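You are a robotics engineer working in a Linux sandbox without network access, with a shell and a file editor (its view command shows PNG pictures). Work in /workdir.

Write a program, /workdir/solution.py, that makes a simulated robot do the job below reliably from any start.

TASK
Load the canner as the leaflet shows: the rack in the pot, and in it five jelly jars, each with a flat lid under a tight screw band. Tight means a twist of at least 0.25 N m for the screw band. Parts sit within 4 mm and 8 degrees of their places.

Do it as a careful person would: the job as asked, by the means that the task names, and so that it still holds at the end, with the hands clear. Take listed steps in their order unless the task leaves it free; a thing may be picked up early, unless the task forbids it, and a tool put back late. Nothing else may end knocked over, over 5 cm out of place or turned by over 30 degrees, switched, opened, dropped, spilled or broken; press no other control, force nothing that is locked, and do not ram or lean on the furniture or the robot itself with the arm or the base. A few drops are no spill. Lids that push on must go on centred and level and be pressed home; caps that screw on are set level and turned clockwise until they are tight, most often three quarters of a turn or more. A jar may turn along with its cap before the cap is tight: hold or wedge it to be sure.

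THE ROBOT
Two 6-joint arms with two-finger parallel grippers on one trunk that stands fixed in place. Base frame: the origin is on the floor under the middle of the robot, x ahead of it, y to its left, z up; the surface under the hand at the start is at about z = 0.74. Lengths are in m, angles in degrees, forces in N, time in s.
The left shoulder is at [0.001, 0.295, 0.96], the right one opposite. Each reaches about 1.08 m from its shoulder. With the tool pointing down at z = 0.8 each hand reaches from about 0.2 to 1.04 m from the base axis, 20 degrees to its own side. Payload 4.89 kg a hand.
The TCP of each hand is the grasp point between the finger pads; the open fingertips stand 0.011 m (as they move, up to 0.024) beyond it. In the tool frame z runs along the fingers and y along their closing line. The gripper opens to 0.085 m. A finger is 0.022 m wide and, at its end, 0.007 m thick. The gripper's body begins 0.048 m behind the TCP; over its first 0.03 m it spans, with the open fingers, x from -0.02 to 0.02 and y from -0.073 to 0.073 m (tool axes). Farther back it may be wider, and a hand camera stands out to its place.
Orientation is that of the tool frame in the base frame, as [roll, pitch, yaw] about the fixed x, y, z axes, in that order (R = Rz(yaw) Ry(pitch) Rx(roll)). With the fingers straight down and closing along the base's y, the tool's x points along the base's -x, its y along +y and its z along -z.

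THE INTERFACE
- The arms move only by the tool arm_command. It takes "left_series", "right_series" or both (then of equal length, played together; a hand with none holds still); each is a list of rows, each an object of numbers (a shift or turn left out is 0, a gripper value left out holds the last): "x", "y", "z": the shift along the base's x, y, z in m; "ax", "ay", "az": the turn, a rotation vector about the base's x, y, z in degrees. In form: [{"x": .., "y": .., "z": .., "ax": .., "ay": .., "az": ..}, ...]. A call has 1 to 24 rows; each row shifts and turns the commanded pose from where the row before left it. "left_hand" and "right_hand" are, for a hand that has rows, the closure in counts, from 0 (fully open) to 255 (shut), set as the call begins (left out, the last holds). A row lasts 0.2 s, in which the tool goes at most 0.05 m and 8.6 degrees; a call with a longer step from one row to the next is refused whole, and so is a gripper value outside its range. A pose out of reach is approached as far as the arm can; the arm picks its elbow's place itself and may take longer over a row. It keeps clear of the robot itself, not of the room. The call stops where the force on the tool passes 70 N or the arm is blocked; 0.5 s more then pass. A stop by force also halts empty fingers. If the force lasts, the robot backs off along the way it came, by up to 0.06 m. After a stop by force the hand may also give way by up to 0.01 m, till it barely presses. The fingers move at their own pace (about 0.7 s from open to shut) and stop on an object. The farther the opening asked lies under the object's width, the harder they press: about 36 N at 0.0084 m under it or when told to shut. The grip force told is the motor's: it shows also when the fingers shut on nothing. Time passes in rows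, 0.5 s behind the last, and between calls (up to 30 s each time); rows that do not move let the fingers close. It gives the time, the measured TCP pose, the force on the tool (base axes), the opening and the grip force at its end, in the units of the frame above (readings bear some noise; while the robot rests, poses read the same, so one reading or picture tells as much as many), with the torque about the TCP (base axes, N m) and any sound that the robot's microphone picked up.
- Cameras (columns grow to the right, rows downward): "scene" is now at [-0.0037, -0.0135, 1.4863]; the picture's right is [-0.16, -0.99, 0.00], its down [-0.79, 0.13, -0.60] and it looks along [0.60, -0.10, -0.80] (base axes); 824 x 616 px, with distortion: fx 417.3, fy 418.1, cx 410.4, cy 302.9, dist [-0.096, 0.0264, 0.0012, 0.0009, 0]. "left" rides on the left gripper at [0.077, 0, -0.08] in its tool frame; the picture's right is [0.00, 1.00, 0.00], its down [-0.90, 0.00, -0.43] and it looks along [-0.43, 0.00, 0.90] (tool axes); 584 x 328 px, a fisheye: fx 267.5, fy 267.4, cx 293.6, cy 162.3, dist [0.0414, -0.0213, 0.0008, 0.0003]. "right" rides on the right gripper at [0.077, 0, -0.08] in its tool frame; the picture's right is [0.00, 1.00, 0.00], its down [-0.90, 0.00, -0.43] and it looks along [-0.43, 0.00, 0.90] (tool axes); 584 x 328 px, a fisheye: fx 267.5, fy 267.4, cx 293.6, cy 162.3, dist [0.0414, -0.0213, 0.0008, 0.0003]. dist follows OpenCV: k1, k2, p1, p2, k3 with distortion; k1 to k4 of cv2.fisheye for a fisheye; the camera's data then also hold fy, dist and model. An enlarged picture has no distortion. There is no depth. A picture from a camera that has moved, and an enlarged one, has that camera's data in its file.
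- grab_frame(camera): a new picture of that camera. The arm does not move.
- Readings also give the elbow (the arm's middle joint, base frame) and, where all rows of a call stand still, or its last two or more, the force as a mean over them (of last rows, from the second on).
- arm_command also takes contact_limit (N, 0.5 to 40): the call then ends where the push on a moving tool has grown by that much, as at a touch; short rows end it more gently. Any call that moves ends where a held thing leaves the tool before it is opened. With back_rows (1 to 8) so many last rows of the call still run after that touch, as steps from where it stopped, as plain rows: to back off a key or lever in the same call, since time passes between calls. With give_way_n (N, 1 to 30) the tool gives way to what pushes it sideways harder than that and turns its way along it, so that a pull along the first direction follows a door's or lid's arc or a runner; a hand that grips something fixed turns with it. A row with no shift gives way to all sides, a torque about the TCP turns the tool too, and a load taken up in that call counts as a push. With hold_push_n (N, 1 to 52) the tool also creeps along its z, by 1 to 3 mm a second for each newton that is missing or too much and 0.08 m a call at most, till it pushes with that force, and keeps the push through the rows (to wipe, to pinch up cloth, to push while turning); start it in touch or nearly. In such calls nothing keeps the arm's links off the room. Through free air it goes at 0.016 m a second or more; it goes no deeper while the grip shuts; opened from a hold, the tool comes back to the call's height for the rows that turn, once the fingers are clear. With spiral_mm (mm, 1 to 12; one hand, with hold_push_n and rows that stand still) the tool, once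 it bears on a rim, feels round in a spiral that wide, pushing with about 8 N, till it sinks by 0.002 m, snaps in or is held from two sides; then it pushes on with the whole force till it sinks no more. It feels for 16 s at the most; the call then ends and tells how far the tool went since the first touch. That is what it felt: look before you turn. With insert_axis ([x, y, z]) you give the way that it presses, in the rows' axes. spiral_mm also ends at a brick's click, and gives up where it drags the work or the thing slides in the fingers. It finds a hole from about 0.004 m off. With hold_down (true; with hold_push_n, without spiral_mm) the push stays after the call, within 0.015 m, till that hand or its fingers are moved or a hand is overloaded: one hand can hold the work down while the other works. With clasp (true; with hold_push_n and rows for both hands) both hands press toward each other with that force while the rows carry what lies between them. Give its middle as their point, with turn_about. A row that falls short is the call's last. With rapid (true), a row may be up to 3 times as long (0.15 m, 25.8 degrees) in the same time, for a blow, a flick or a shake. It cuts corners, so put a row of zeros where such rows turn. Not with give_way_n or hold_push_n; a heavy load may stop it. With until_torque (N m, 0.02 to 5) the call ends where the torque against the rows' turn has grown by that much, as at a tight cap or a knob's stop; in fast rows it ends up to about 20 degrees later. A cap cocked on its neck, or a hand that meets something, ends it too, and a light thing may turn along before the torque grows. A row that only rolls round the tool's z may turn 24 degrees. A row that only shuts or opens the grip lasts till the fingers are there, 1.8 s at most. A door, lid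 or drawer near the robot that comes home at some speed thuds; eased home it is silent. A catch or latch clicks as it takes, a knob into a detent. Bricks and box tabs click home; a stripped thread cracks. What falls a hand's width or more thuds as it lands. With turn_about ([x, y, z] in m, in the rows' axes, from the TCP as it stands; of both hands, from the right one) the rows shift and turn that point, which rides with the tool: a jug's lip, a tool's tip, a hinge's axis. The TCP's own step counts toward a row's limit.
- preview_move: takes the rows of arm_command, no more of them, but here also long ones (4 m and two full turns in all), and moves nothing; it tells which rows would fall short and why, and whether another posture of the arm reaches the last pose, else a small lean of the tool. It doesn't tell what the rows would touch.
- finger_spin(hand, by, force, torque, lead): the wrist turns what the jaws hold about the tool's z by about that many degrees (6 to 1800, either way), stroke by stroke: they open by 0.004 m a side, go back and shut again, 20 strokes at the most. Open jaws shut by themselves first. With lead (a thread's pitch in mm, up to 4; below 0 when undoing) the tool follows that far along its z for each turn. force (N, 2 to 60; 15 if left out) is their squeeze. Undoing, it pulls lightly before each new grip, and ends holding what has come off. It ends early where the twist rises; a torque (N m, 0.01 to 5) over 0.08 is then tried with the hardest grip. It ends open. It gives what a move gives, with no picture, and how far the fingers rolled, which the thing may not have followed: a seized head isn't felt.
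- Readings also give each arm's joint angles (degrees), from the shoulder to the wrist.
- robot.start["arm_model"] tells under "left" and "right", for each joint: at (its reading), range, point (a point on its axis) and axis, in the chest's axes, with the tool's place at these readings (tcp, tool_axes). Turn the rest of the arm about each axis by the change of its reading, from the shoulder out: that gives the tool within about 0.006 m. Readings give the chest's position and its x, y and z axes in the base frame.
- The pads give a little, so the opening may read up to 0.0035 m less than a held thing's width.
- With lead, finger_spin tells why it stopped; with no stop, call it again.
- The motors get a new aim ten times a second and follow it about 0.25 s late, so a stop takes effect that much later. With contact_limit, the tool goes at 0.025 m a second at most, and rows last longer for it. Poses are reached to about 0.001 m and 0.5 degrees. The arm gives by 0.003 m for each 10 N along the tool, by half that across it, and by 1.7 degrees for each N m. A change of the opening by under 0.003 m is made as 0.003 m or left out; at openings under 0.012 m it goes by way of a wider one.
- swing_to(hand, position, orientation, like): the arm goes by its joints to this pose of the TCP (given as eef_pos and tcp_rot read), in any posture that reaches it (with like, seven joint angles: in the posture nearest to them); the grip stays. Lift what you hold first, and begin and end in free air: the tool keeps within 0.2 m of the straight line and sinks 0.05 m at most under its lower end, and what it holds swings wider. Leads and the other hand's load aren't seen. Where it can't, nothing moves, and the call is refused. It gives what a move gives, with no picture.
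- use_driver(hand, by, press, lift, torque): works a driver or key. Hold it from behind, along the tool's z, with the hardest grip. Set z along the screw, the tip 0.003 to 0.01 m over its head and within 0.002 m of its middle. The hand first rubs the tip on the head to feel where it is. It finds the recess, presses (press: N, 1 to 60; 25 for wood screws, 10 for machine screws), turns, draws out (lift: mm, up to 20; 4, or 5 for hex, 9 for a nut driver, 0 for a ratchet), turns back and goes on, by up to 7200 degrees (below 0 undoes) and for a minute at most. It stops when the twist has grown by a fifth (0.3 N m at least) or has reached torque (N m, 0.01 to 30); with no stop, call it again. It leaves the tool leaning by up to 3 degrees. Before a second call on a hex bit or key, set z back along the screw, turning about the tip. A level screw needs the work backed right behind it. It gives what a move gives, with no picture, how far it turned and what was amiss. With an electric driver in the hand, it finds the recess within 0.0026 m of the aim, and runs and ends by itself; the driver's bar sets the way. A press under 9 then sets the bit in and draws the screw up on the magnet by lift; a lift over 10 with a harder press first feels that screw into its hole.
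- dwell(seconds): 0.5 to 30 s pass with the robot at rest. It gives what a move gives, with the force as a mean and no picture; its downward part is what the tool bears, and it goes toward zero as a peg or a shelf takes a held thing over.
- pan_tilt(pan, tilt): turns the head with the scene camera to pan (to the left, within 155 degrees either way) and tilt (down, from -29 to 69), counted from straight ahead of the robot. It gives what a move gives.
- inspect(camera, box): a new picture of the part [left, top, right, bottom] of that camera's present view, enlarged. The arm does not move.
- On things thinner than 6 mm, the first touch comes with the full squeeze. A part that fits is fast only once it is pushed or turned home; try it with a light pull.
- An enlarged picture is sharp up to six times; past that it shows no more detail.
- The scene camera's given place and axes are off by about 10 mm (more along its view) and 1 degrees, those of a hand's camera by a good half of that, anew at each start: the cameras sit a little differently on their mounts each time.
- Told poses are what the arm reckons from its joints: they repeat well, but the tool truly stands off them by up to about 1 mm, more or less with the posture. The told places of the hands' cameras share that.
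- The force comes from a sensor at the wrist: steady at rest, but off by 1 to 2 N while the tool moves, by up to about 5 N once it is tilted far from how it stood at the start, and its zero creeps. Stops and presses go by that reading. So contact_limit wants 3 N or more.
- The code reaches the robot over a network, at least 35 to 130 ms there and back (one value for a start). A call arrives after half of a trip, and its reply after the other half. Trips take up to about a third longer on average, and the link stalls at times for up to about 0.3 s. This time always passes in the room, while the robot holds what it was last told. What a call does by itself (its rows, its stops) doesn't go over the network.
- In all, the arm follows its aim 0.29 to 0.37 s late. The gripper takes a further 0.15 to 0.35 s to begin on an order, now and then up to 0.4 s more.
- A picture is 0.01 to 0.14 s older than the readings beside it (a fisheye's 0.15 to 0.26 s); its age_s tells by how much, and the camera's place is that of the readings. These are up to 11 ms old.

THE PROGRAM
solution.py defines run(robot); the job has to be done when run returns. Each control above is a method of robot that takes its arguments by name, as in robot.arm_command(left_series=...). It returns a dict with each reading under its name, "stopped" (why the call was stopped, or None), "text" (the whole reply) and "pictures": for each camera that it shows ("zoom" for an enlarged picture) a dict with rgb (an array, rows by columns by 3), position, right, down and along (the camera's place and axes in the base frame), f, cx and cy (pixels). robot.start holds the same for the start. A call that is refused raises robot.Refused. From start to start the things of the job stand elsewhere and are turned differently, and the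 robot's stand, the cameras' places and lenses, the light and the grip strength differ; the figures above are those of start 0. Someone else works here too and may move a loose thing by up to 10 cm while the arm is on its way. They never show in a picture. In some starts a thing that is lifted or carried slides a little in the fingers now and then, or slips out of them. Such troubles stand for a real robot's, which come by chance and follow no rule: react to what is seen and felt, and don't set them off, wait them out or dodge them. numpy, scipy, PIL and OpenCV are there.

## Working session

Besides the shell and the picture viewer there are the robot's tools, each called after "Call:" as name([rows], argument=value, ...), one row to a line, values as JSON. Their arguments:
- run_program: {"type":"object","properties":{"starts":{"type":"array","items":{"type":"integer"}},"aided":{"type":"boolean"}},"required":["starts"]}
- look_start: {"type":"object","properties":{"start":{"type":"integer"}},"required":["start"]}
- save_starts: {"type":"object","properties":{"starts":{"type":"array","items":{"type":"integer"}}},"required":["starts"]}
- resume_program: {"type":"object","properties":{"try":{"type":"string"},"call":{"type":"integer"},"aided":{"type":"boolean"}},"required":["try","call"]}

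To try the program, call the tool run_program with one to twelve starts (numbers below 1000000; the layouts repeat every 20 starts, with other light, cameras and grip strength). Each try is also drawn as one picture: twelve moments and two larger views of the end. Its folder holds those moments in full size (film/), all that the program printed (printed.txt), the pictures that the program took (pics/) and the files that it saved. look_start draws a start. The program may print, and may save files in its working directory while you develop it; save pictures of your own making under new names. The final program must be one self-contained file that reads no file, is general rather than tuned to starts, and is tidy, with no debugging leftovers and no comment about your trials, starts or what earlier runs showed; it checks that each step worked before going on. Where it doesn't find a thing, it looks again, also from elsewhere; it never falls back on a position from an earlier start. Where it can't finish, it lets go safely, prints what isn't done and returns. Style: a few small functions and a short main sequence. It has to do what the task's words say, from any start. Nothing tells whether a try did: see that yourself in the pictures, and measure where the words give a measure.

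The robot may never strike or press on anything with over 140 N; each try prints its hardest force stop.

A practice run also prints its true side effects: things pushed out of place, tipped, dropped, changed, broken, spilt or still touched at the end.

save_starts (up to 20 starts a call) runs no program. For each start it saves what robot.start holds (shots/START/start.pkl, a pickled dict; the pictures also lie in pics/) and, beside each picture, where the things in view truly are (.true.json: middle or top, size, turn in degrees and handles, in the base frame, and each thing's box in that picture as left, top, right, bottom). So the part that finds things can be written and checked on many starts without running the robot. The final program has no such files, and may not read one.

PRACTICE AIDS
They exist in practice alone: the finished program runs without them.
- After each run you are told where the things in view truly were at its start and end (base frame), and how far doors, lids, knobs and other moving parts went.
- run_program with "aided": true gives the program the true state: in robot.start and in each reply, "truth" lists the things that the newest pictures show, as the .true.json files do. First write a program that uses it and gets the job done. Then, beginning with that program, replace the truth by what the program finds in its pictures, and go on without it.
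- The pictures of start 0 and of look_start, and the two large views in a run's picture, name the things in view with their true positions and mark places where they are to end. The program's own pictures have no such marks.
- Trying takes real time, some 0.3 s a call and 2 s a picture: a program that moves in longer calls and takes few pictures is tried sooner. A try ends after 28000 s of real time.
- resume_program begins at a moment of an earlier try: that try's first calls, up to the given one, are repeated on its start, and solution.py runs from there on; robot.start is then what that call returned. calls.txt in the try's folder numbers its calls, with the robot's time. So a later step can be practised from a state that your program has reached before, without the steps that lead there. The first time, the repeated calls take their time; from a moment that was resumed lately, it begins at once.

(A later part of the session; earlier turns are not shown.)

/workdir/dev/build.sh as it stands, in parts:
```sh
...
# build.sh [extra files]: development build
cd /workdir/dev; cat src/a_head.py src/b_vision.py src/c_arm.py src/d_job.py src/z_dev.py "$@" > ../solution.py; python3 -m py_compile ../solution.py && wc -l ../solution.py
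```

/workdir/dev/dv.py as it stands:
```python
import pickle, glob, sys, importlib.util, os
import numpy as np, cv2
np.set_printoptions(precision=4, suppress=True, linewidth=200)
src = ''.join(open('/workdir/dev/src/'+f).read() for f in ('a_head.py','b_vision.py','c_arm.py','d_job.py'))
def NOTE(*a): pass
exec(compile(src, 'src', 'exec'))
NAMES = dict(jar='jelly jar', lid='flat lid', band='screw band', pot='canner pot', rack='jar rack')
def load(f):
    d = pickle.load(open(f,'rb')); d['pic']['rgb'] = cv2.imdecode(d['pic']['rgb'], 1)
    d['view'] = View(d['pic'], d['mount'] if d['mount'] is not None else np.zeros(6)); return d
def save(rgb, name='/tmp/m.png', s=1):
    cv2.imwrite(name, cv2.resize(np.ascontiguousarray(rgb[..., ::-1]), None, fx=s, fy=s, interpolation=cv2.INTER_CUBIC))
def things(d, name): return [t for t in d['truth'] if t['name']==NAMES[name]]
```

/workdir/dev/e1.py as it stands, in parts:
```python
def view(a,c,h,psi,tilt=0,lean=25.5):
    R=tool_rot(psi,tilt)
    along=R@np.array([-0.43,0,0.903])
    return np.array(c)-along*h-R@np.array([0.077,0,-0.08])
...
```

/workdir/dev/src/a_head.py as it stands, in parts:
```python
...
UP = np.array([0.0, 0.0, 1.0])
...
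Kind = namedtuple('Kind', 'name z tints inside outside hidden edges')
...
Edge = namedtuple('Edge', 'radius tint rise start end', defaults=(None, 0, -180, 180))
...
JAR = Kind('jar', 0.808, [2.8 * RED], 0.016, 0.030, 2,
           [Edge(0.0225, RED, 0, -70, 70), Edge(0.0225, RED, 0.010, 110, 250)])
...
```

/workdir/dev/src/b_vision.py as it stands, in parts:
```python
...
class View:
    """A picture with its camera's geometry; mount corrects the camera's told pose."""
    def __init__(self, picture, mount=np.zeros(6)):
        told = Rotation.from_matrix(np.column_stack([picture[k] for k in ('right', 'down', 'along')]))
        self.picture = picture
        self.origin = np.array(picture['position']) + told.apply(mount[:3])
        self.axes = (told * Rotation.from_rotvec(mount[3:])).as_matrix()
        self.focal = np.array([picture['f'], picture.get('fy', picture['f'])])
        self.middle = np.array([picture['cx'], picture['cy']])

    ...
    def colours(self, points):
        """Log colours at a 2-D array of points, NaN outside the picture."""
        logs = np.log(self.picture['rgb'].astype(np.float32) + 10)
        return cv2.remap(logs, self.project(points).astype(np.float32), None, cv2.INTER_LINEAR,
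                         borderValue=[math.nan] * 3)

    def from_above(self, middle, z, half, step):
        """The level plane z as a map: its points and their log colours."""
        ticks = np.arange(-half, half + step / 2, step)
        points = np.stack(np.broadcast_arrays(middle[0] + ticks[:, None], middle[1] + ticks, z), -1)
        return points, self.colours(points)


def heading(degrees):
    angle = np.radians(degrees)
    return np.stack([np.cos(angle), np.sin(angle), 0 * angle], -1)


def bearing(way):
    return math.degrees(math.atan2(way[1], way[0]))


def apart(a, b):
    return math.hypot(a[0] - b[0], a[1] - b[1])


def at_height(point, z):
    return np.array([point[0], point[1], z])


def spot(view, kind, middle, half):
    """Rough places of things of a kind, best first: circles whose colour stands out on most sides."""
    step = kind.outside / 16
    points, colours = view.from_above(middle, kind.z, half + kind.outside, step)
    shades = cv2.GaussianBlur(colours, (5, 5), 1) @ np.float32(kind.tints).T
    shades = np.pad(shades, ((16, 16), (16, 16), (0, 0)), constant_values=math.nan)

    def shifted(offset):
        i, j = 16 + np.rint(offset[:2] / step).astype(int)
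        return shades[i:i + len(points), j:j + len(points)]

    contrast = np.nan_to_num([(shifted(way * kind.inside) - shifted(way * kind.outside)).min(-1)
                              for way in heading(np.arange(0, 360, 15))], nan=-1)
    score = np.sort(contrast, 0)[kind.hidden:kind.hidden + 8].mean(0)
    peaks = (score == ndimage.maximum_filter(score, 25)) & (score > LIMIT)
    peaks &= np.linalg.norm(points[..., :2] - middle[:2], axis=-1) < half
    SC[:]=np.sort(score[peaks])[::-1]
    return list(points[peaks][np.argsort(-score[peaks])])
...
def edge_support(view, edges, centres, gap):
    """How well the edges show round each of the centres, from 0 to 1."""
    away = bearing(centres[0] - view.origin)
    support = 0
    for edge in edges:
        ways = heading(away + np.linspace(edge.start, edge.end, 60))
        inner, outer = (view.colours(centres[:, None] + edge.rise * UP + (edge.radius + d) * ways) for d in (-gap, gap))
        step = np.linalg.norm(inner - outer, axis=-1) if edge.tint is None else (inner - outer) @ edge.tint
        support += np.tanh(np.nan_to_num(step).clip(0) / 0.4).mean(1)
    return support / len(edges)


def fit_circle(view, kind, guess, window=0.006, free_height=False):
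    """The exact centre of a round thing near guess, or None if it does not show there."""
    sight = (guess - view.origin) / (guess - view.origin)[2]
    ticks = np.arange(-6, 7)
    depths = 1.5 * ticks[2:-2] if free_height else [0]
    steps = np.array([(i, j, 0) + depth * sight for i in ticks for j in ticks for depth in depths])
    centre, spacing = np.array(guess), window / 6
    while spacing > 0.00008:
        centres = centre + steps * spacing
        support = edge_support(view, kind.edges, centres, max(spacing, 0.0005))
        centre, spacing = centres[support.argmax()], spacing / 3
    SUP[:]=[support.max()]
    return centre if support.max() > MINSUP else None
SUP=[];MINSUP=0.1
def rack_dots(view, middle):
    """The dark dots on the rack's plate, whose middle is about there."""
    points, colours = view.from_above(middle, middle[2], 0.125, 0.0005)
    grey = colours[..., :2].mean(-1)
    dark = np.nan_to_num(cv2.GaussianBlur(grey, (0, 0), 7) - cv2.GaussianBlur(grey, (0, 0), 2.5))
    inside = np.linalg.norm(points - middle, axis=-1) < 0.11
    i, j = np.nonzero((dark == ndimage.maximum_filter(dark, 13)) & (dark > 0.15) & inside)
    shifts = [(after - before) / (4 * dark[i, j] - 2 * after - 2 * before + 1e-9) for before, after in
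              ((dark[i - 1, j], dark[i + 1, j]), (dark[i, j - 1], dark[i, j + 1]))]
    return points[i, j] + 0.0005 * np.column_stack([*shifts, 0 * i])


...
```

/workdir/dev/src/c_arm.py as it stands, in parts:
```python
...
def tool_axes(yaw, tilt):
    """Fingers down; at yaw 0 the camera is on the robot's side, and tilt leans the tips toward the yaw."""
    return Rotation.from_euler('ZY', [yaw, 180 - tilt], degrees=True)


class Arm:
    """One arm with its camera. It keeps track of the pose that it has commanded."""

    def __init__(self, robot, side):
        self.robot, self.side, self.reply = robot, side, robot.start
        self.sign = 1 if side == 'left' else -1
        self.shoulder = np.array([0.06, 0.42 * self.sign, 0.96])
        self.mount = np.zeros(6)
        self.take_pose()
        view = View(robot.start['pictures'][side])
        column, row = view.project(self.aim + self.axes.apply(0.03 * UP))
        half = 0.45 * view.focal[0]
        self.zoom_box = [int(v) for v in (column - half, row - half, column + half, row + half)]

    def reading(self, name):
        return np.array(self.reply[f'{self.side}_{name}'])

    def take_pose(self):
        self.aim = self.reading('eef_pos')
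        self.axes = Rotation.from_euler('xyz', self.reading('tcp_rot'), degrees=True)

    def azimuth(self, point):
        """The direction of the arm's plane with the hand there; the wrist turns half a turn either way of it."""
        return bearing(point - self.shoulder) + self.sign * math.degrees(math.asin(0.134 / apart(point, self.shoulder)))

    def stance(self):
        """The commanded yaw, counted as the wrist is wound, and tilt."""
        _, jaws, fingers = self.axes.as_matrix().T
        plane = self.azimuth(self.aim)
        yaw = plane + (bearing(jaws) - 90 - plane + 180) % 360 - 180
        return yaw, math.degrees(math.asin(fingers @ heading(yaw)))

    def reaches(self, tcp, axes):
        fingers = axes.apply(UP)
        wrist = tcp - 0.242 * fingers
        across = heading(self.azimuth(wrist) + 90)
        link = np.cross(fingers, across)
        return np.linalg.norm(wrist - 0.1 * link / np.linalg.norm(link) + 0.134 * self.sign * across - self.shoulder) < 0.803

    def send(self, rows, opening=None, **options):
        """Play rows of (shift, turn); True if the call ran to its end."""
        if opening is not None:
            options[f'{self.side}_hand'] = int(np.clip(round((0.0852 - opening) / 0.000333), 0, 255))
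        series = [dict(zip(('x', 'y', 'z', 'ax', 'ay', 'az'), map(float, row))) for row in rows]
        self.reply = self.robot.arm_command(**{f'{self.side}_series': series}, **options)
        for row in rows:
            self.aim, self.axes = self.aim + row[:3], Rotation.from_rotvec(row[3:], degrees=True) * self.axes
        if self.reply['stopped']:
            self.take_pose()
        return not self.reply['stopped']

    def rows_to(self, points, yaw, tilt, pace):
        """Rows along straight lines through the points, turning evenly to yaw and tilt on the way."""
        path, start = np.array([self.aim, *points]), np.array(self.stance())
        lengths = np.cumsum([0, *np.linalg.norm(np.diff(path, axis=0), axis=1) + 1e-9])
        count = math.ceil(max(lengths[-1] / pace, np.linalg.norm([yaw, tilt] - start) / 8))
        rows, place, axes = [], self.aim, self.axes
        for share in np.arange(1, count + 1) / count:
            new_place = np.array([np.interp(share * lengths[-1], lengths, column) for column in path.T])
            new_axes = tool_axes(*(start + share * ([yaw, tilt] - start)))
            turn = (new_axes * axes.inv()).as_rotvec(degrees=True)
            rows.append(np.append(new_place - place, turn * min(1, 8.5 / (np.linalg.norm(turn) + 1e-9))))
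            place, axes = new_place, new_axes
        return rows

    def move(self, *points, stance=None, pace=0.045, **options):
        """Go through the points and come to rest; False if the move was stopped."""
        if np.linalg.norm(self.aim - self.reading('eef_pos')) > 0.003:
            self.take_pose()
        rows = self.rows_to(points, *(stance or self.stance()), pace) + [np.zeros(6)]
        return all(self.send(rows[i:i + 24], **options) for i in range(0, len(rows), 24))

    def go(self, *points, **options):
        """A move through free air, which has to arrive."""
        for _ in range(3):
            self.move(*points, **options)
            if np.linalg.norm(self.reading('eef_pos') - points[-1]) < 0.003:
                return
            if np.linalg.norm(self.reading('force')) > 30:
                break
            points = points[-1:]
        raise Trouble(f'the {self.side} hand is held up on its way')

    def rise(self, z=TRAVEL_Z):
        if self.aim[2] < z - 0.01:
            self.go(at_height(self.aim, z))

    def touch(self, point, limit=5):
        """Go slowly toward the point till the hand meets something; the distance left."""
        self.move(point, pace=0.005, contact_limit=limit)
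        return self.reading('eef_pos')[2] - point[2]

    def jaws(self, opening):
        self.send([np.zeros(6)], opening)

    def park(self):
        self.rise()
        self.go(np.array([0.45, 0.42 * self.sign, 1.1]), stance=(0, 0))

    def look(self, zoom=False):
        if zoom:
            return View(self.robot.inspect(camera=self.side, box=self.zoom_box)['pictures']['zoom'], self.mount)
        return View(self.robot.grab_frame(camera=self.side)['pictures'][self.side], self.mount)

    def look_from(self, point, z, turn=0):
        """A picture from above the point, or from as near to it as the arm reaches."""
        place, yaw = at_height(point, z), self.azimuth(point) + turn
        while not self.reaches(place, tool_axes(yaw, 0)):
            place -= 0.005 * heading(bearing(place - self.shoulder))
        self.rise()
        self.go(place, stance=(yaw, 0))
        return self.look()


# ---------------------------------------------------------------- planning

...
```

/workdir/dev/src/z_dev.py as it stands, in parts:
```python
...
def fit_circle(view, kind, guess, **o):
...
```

```bash
cd /workdir/dev && cat > /tmp/a.py <<'EOF'
exec(open('/workdir/dev/dv.py').read())
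W=np.array([0,0.5,0.5])
def mk(r,w,h):
    return Kind('jar',0.808,JAR.tints,0.016,0.03,2,[Edge(r+s*w,s*W,rise) for s in (-1,1) for rise in (0,h)])
D=[load(f) for f in sorted(glob.glob('/workdir/runs/013_start1[7]/v*.pkl')+glob.glob('/workdir/runs/013_start1/v*.pkl'))]
D=[(d) for d in D if d['cam']=='right' and np.any(d['mount'])]
C=[]
for d in D:
    for t in things(d,'jar'):
        c=np.array(t['centre'])
        if apart(c,d['p'])<0.11 and t['tilt']<3: C.append((d,c))
for r in (0.0252,0.0256,0.026):
 for h in (0.0035,0.004,0.0045):
  for dz in (0.028,0.029,0.030,0.031):
    K=mk(r,0.0008,h); E=[];S=[]
    for d,c in C:
        v=d['view']; c=c+dz*UP
        e=fit_circle(v,K,c,window=0.004); a=bearing(c-v.origin)
        E.append(heading(a)@(e-c)*1000); S.append(SUP[0])
    held=np.array([d['w']<0.06 and apart(c,d['p'])<0.01 for d,c in C]);E=np.array(E);S=np.array(S)
    print(r,h,dz,'held sup %.3f err %.1f+-%.1f   free sup %.3f err %.1f+-%.1f'%(S[held].mean(),E[held].mean(),E[held].std(),S[~held].mean(),E[~held].mean(),E[~held].std()))
EOF
python3 /tmp/a.py; ls ../runs/012_start0 ../runs/011_start0; tail -30 ../runs/012_start0/log.txt | cut -c1-220
```

```text
0.0252 0.0035 0.028 held sup 0.532 err 0.7+-1.6   free sup 0.534 err -0.6+-0.5
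0.0252 0.0035 0.029 held sup 0.549 err 0.6+-1.7   free sup 0.542 err -0.7+-1.0
0.0252 0.0035 0.03 held sup 0.570 err 0.9+-0.6   free sup 0.540 err -1.1+-0.9
0.0252 0.0035 0.031 held sup 0.612 err -0.1+-0.5   free sup 0.535 err -1.3+-0.8
0.0252 0.004 0.028 held sup 0.537 err 1.2+-1.9   free sup 0.527 err -0.4+-1.1
0.0252 0.004 0.029 held sup 0.557 err 0.5+-1.6   free sup 0.534 err -0.8+-1.0
0.0252 0.004 0.03 held sup 0.577 err 0.7+-0.6   free sup 0.534 err -1.1+-0.8
0.0252 0.004 0.031 held sup 0.622 err -0.5+-0.4   free sup 0.530 err -1.4+-0.7
0.0252 0.0045 0.028 held sup 0.516 err 1.1+-1.7   free sup 0.516 err -0.5+-1.0
0.0252 0.0045 0.029 held sup 0.541 err 0.4+-1.4   free sup 0.524 err -0.7+-0.9
0.0252 0.0045 0.03 held sup 0.569 err -0.1+-1.0   free sup 0.527 err -1.0+-0.8
0.0252 0.0045 0.031 held sup 0.623 err -1.6+-0.5   free sup 0.524 err -1.4+-0.8
0.0256 0.0035 0.028 held sup 0.553 err 1.7+-1.6   free sup 0.530 err -0.0+-0.9
0.0256 0.0035 0.029 held sup 0.571 err 1.9+-0.5   free sup 0.523 err -0.4+-0.7
0.0256 0.0035 0.03 held sup 0.611 err 0.7+-0.4   free sup 0.511 err -0.5+-0.7
0.0256 0.0035 0.031 held sup 0.655 err -0.7+-0.5   free sup 0.497 err -0.8+-0.5
0.0256 0.004 0.028 held sup 0.564 err 1.6+-1.5   free sup 0.524 err -0.1+-0.9
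0.0256 0.004 0.029 held sup 0.584 err 1.5+-0.7   free sup 0.518 err -0.4+-0.7
0.0256 0.004 0.03 held sup 0.621 err 0.4+-0.3   free sup 0.507 err -0.6+-0.6
0.0256 0.004 0.031 held sup 0.660 err -1.0+-0.4   free sup 0.486 err -0.9+-0.5
0.0256 0.0045 0.028 held sup 0.538 err 1.8+-1.3   free sup 0.516 err -0.1+-0.8
0.0256 0.0045 0.029 held sup 0.571 err 0.6+-0.6   free sup 0.512 err -0.4+-0.7
0.0256 0.0045 0.03 held sup 0.625 err -0.5+-0.5   free sup 0.498 err -0.8+-0.6
0.0256 0.0045 0.031 held sup 0.625 err -1.2+-0.4   free sup 0.470 err -1.1+-0.5
0.026 0.0035 0.028 held sup 0.572 err 2.9+-0.4   free sup 0.495 err 0.4+-0.8
0.026 0.0035 0.029 held sup 0.613 err 1.6+-0.3   free sup 0.479 err 0.2+-0.6
0.026 0.0035 0.03 held sup 0.649 err 0.3+-0.5   free sup 0.455 err -0.2+-0.5
0.026 0.0035 0.031 held sup 0.617 err -0.6+-0.5   free sup 0.423 err -0.7+-0.5
0.026 0.004 0.028 held sup 0.590 err 2.5+-0.6   free sup 0.490 err 0.4+-0.7
0.026 0.004 0.029 held sup 0.620 err 0.8+-0.5   free sup 0.470 err 0.1+-0.6
0.026 0.004 0.03 held sup 0.657 err 0.0+-0.6   free sup 0.441 err -0.4+-0.4
0.026 0.004 0.031 held sup 0.613 err -0.9+-0.5   free sup 0.413 err -0.8+-0.7
0.026 0.0045 0.028 held sup 0.578 err 2.1+-0.5   free sup 0.481 err 0.2+-0.7
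0.026 0.0045 0.029 held sup 0.623 err 0.5+-0.7   free sup 0.455 err -0.1+-0.5
0.026 0.0045 0.03 held sup 0.625 err -0.2+-0.6   free sup 0.426 err -0.6+-0.4
0.026 0.0045 0.031 held sup 0.580 err -0.8+-0.5   free sup 0.399 err -0.9+-0.7
../runs/011_start0:
calls.txt
film
film.png
log.txt
pics
printed.txt
solution.py

../runs/012_start0:
calls.txt
film
film.png
log.txt
pics
printed.txt
solution.py
 172.3 l press [0.5609, -0.1637, 0.855] [-179.4, 0.1, -139.8] F [-3.59, 2.67, 37.64] T [0.27, 0.22, 0.02] w 0.0537 15.0  
 174.0 l press [0.5611, -0.1643, 0.8564] [-179.6, 0.2, -139.8] F [-3.69, 4.1, 51.98] T [0.35, 0.28, 0.0] w 0.048 15.6  
 175.7 l press [0.5608, -0.164, 0.8561] [-179.2, 0.2, -139.8] F [-4.34, 4.09, 59.33] T [0.19, 0.23, 0.04] w 0.0489 18.9  
 177.4 l press [0.5608, -0.1641, 0.8559] [-179.0, 0.2, -139.8] F [-4.54, 4.27, 60.83] T [0.17, 0.18, 0.06] w 0.0495 20.2  
 179.2 l turn [0.5608, -0.1638, 0.8557] [-178.7, 0.4, -149.7] F [-5.2, 4.8, 61.7] T [0.03, 0.12, 0.25] w 0.0501 20.3  
     pot [0.617, -0.112, 0.79] y-86.0 t0 | ack [0.62, -0.115, 0.814] y-86.0 t0 | jar [0.562, -0.166, 0.793] y-171.0 t0 | and [0.562, -0.166, 0.828] y-173.0 t0 REL -96.0
 181.2 l turn [0.5613, -0.1638, 0.8548] [-178.5, 0.7, -159.7] F [-2.4, 4.6, 60.9] T [0.01, 0.16, 0.21] w 0.0528 24.9  
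     pot [0.617, -0.112, 0.79] y-86.0 t0 | ack [0.62, -0.115, 0.814] y-86.0 t0 | jar [0.562, -0.166, 0.793] y180.0 t0 | and [0.562, -0.166, 0.828] y177.0 t0 REL -97.0
 183.1 l turn [0.5617, -0.164, 0.8553] [-178.1, 0.6, -169.8] F [-2.9, 1.7, 57.8] T [-0.22, 0.22, 0.23] w 0.0507 20.3  
     pot [0.617, -0.112, 0.791] y-86.0 t0 | ack [0.62, -0.115, 0.814] y-86.0 t0 | jar [0.562, -0.167, 0.793] y170.0 t0 | and [0.562, -0.167, 0.828] y167.0 t0 REL -97.0
 185.3 l up [0.5607, -0.1631, 0.8578] [-179.4, 0.3, -169.9] F [-0.5, -1.5, 2.3] T [0.16, 0.02, 0.02] w 0.0456 0.0 stopped in row 4 (left hand): the held thing left the tool; the commanded pose is now the  
 186.7 l up [0.5613, -0.163, 0.8731] [-179.4, 0.3, -169.9] F [0.4, -0.4, 0.2] T [0.06, 0.05, 0.01] w 0.0456 0.1  
     pot [0.617, -0.112, 0.79] y-86.0 t0 | ack [0.62, -0.115, 0.814] y-86.0 t0 | jar [0.561, -0.166, 0.793] y170.0 t0 | and [0.561, -0.166, 0.828] y167.0 t0 REL -97.0
 188.1 l level [0.5614, -0.1632, 0.8731] [179.9, 0.0, -169.9] F [-0.1, -0.4, 0.2] T [0.07, -0.01, 0.01] w 0.0456 0.0  
 192.0 l go [0.561, -0.1665, 0.8664] [179.9, 0.1, -49.8] F [0.1, 0.3, 0.7] T [-0.03, 0.01, 0.03] w 0.0396 0.1  
 194.1 l touch [0.561, -0.1666, 0.8584] [179.9, 0.1, -50.0] F [0.4, -0.2, 1.5] T [0.01, 0.03, 0.01] w 0.0396 0.4 stopped in row 7 (left hand): the force on the tool changed by as much as was asked; the c 
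 195.8 l press [0.5618, -0.1671, 0.8581] [179.9, -0.1, -50.0] F [-2.2, 2.69, 20.06] T [0.08, 0.13, 0.02] w 0.0405 4.2  
 198.1 l press [0.5617, -0.1675, 0.8578] [-179.8, -0.6, -50.0] F [-4.76, 3.56, 38.07] T [0.16, 0.19, 0.05] w 0.0408 7.5  
 201.1 l press [0.562, -0.1673, 0.857] [-179.9, -0.7, -50.0] F [-4.27, 2.15, 49.98] T [0.11, 0.26, 0.03] w 0.0441 14.2  
 203.8 l press [0.5621, -0.1678, 0.8534] [-179.6, -1.0, -49.8] F [-2.55, 2.3, 52.65] T [0.15, 0.12, 0.03] w 0.0555 26.0  
 205.5 l press [0.5617, -0.1677, 0.8566] [-179.4, -1.2, -49.8] F [-5.16, 4.28, 65.04] T [0.34, 0.14, 0.03] w 0.0447 20.3  
 206.6 l turn [0.5622, -0.1668, 0.8565] [-179.1, -0.9, -59.2] F [-4.7, 5.0, 67.1] T [0.43, 0.01, 0.4] w 0.0447 19.4  
     pot [0.617, -0.112, 0.791] y-86.0 t0 | ack [0.621, -0.115, 0.814] y-85.0 t0 | jar [0.563, -0.166, 0.793] y160.0 t0 | and [0.563, -0.166, 0.828] y157.0 t0 REL -97.0
 207.9 l turn [0.5619, -0.1671, 0.8565] [-179.1, -0.9, -69.2] F [-5.3, 3.9, 65.7] T [0.38, 0.12, 0.46] w 0.0447 20.4  
     pot [0.617, -0.112, 0.79] y-86.0 t0 | ack [0.621, -0.115, 0.814] y-85.0 t0 | jar [0.563, -0.167, 0.793] y150.0 t0 | and [0.563, -0.167, 0.828] y147.0 t0 REL -97.0
 209.2 l turn [0.5615, -0.1668, 0.8564] [-178.7, -0.7, -79.4] F [-7.3, 4.8, 65.5] T [0.39, 0.11, 0.43] w 0.0447 19.7  
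     pot [0.617, -0.112, 0.79] y-86.0 t0 | ack [0.621, -0.115, 0.814] y-85.0 t0 | jar [0.563, -0.167, 0.793] y140.0 t0 | and [0.563, -0.167, 0.828] y137.0 t0 REL -97.0
 211.8 l up [0.5615, -0.1665, 0.8566] [-179.1, -0.7, -79.9] F [1.3, -2.1, 28.1] T [0.1, -0.18, 0.03] w 0.0456 8.9  
 213.1 l up [0.5599, -0.1656, 0.8588] [-179.8, 0.0, -79.9] F [1.2, -1.1, 4.4] T [0.03, 0.02, 0.01] w 0.0363 0.1  
     pot [0.617, -0.112, 0.79] y-86.0 t0 | ack [0.621, -0.115, 0.814] y-85.0 t0 | jar [0.561, -0.165, 0.793] y140.0 t0 | and [0.561, -0.165, 0.828] y136.0 t0 REL -98.0
```

```bash
cd /workdir/dev && cp -r src src_v1 && cat > src/a_head.py <<'EOF'
"""Load the canner: rack into the pot, five jars into its rings, a lid and a tight band on each."""
import math
from collections import namedtuple

import cv2
import numpy as np
from scipy import ndimage
from scipy.optimize import least_squares
from scipy.spatial.transform import Rotation

UP = np.array([0.0, 0.0, 1.0])
STILL = np.zeros(6)
TRAVEL_Z, RACK_TRAVEL_Z, LOOK_Z = 0.925, 0.995, 1.0
POT_RADIUS, PLATE_IN_POT, KNOB_TOP = 0.127, 0.754, 0.884
DOT_PITCH, SEAT_CIRCLE, RING_HEIGHT = 0.013, 0.078, 0.027

# The bands are turned by the fingertips on their tops, pressed down so that the jar's foot does not turn.
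SCREW_OPENING, THREAD_PITCH, SEATED_BAND_TOP = 0.034, 0.004, 0.836
RUNNING_PUSH, HOLDING_PUSH, TIGHT = 22, 62, 0.35

# A round thing as the cameras see it, by a circle at height z where it waits. That circle stands out by
# each of the tints (weights on log colours) between two radii, on all but `hidden` of 24 sides.
Kind = namedtuple('Kind', 'name z tints inside outside hidden edges')
# One of its edges: the tint by which the inner side stands out (None for any), and its height on the circle.
Edge = namedtuple('Edge', 'radius tint rise', defaults=(None, 0))
RED, PALE = np.array([1.0, -1.0, 0.0]), np.array([0.0, 0.5, 0.5])
POT = Kind('pot', 0.841, [(-2.2, 0, 2.2)], 0.11, 0.145, 8, [Edge(0.1205), Edge(POT_RADIUS)])
RACK = Kind('rack', 0.750, [(-4, 0, 4)], 0.105, 0.135, 4, [])
JAR = Kind('jar', 0.809, [2.8 * RED], 0.016, 0.030, 2,
           [Edge(radius, tint, rise) for radius, tint in ((0.0249, -PALE), (0.0265, PALE)) for rise in (0, 0.004)])
LID = Kind('lid', 0.764, [(-4, 0, 4), (0, 0, 3)], 0.014, 0.033, 2, [Edge(0.0176, -RED), Edge(0.0186, RED)])
BAND = Kind('band', 0.756, [(-12, 18, -6)], 0.025, 0.040, 2, [Edge(0.0215), Edge(0.027)])
RING_EDGES = [Edge(0.0305, rise=RING_HEIGHT), Edge(0.0335, rise=RING_HEIGHT)]

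# How a thing is held: the jaws' opening round it and on it; how far its held point lies beyond the TCP
# and above its circle; its top above that circle; its circle's height in place, and how deep it goes in.
Grip = namedtuple('Grip', 'opening squeeze depth rise top seated entry')
GRIPS = {'rack': Grip(0.060, 0.015, 0.006, 0.121, 0.130, PLATE_IN_POT, 0.087),
         'jar': Grip(0.072, 0.048, 0.008, -0.012, 0.009, 0.823, 0.029),
         'lid': Grip(0.062, 0.049, 0.017, -0.001, 0.0, 0.834, 0.004),
         'band': Grip(0.070, 0.052, 0.014, -0.0045, 0.0, 0.8415, 0.009)}


class Trouble(Exception):
    """A step did not work."""
EOF
python3 - <<'EOF'
s=open('src/b_vision.py').read()
s=s.replace("view.from_above(middle, kind.z, half + kind.outside, step)","view.from_above(middle, half + kind.outside, step)")
s=s.replace('''    def from_above(self, middle, z, half, step):
        """The level plane z as a map: its points and their log colours."""''','''    def from_above(self, middle, half, step):
        """The level plane through middle as a map: its points and their log colours."""''')
s=s.replace("middle[1] + ticks, z), -1)","middle[1] + ticks, middle[2]), -1)")
s=s.replace("view.from_above(middle, middle[2], 0.125, 0.0005)","view.from_above(middle, 0.125, 0.0005)")
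s=s.replace('''    away = bearing(centres[0] - view.origin)
    support = 0
    for edge in edges:
        ways = heading(away + np.linspace(edge.start, edge.end, 60))
''','''    ways, support = heading(np.arange(0, 360, 6)), 0
    for edge in edges:
''')
s=s.replace("depths = 1.5 * ticks[2:-2] if free_height else [0]","depths = 1.5 * ticks if free_height else [0]")
s=s.replace('''        self.picture = picture
''','''        self.picture, self.logs = picture, np.log(picture['rgb'].astype(np.float32) + 10)
''').replace('''        logs = np.log(self.picture['rgb'].astype(np.float32) + 10)
        return cv2.remap(logs,''','''        return cv2.remap(self.logs,''')
open('src/b_vision.py','w').write(s)

s=open('src/c_arm.py').read()
i=s.index('class Arm:'); j=s.index('# ---------------------------------------------------------------- planning')
arm='''class Arm:
    """One arm with its camera. Each move is reckoned from the measured pose."""

    def __init__(self, robot, side):
        self.robot, self.side, self.reply = robot, side, robot.start
        self.sign = 1 if side == 'left' else -1
        self.shoulder = np.array([0.06, 0.42 * self.sign, 0.96])
        self.mount = np.zeros(6)
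        height, width, _ = robot.start['pictures'][side]['rgb'].shape
        self.zoom_box = [width // 2 - 120, height - 240, width // 2 + 120, height]

    def reading(self, name):
        return np.array(self.reply[f'{self.side}_{name}'])

    @property
    def tcp(self):
        return self.reading('eef_pos')

    @property
    def axes(self):
        return Rotation.from_euler('xyz', self.reading('tcp_rot'), degrees=True)

    def azimuth(self, point):
        """The direction of the arm's plane with the hand there; the wrist turns half a turn either way of it."""
        return bearing(point - self.shoulder) + self.sign * math.degrees(math.asin(0.134 / apart(point, self.shoulder)))

    def stance(self):
        """The tool's yaw, counted as the wrist is wound, and its tilt."""
        _, jaws, fingers = self.axes.as_matrix().T
        plane = self.azimuth(self.tcp)
        yaw = plane + (bearing(jaws) - 90 - plane + 180) % 360 - 180
        return yaw, math.degrees(math.asin(fingers @ heading(yaw)))

    def reaches(self, tcp, axes):
        fingers = axes.apply(UP)
        wrist = tcp - 0.242 * fingers
        across = heading(self.azimuth(wrist) + 90)
        link = np.cross(fingers, across)
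        return np.linalg.norm(wrist - 0.1 * link / np.linalg.norm(link) + 0.134 * self.sign * across - self.shoulder) < 0.803

    def send(self, rows, opening=None, **options):
        """Play rows of (shift, turn); True if the call ran to its end."""
        if opening is not None:
            options[f'{self.side}_hand'] = round((0.0852 - opening) / 0.000333)
        series = [dict(zip(('x', 'y', 'z', 'ax', 'ay', 'az'), map(float, row))) for row in rows]
        self.reply = self.robot.arm_command(**{f'{self.side}_series': series}, **options)
        return not self.reply['stopped']

    def rows_to(self, points, stance, pace):
        """Rows along straight lines through the points, turning evenly to the stance on the way."""
        path, start = np.array([self.tcp, *points]), np.array(self.stance())
        lengths = np.cumsum([0, *np.linalg.norm(np.diff(path, axis=0), axis=1) + 1e-9])
        count = math.ceil(max(lengths[-1] / pace, np.linalg.norm(stance - start) / 8))
        rows, place, axes = [], self.tcp, self.axes
        for share in np.arange(1, count + 1) / count:
            new_place = np.array([np.interp(share * lengths[-1], lengths, column) for column in path.T])
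            new_axes = tool_axes(*(start + share * (stance - start)))
            turn = (new_axes * axes.inv()).as_rotvec(degrees=True)
            rows.append(np.append(new_place - place, turn * min(1, 8.5 / (np.linalg.norm(turn) + 1e-9))))
            place, axes = new_place, new_axes
        return rows

    def move(self, *points, stance=None, pace=0.045, **options):
        """Go through the points and come to rest; False if the move was stopped."""
        rows = self.rows_to(points, stance or self.stance(), pace) + [STILL]
        return all(self.send(rows[i:i + 24], **options) for i in range(0, len(rows), 24))

    def go(self, *points, **options):
        """A move through free air, which has to arrive."""
        for _ in range(4):
            self.move(*points, **options)
            if np.linalg.norm(self.tcp - points[-1]) < 0.005:
                return
            if np.linalg.norm(self.reading('force')) > 30:
                break
            points = points[-1:]
        raise Trouble(f'the {self.side} hand is held up on its way')

    def rise(self, z=TRAVEL_Z):
        if self.tcp[2] < z - 0.01:
            self.go(self.within_reach(at_height(self.tcp, z), self.stance()))

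    def touch(self, point, limit=4):
        """Go slowly down to the point, or till the hand meets something; the height left."""
        self.move(at_height(point, self.tcp[2] - 0.001), point, pace=0.005, contact_limit=limit)
        return self.tcp[2] - point[2]

    def roll(self, degrees, step, lead=0.0, **options):
        """Turn the upright tool on the spot, sinking by the lead for each turn; False if it was stopped."""
        count = math.ceil(abs(degrees) / step)
        return self.send([np.array([0, 0, lead / 360, 0, 0, 1]) * degrees / count] * count, **options)

    def jaws(self, opening):
        self.send([STILL], opening)

    def park(self):
        self.rise()
        self.go(np.array([0.45, 0.42 * self.sign, 1.1]), stance=(0, 0))

    def within_reach(self, point, stance):
        while not self.reaches(point, tool_axes(*stance)):
            point = point - 0.003 * heading(bearing(point - self.shoulder))
        return point

    def look(self, zoom=False):
        if zoom:
            return View(self.robot.inspect(camera=self.side, box=self.zoom_box)['pictures']['zoom'], self.mount)
        return View(self.robot.grab_frame(camera=self.side)['pictures'][self.side], self.mount)

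    def look_from(self, point, z, turn=0, zoom=False):
        """A picture from above the point, or from as near to it as the arm reaches."""
        stance = self.azimuth(point) + turn, 0
        self.rise()
        self.go(self.within_reach(at_height(point, z), stance), stance=stance)
        return self.look(zoom)


'''
s=s[:i]+arm+s[j:]
s=s.replace("lead / 360","lead / 360")
open('src/c_arm.py','w').write(s)
EOF
grep -n "Trouble\|LIMIT" src/c_arm.py src/b_vision.py
```

```text
src/c_arm.py:86:        raise Trouble(f'the {self.side} hand is held up on its way')
src/c_arm.py:177:        raise Trouble('there is no room for the hand')
src/b_vision.py:73:    peaks = (score == ndimage.maximum_filter(score, 25)) & (score > LIMIT)
src/b_vision.py:77:SC=[];LIMIT=1
```

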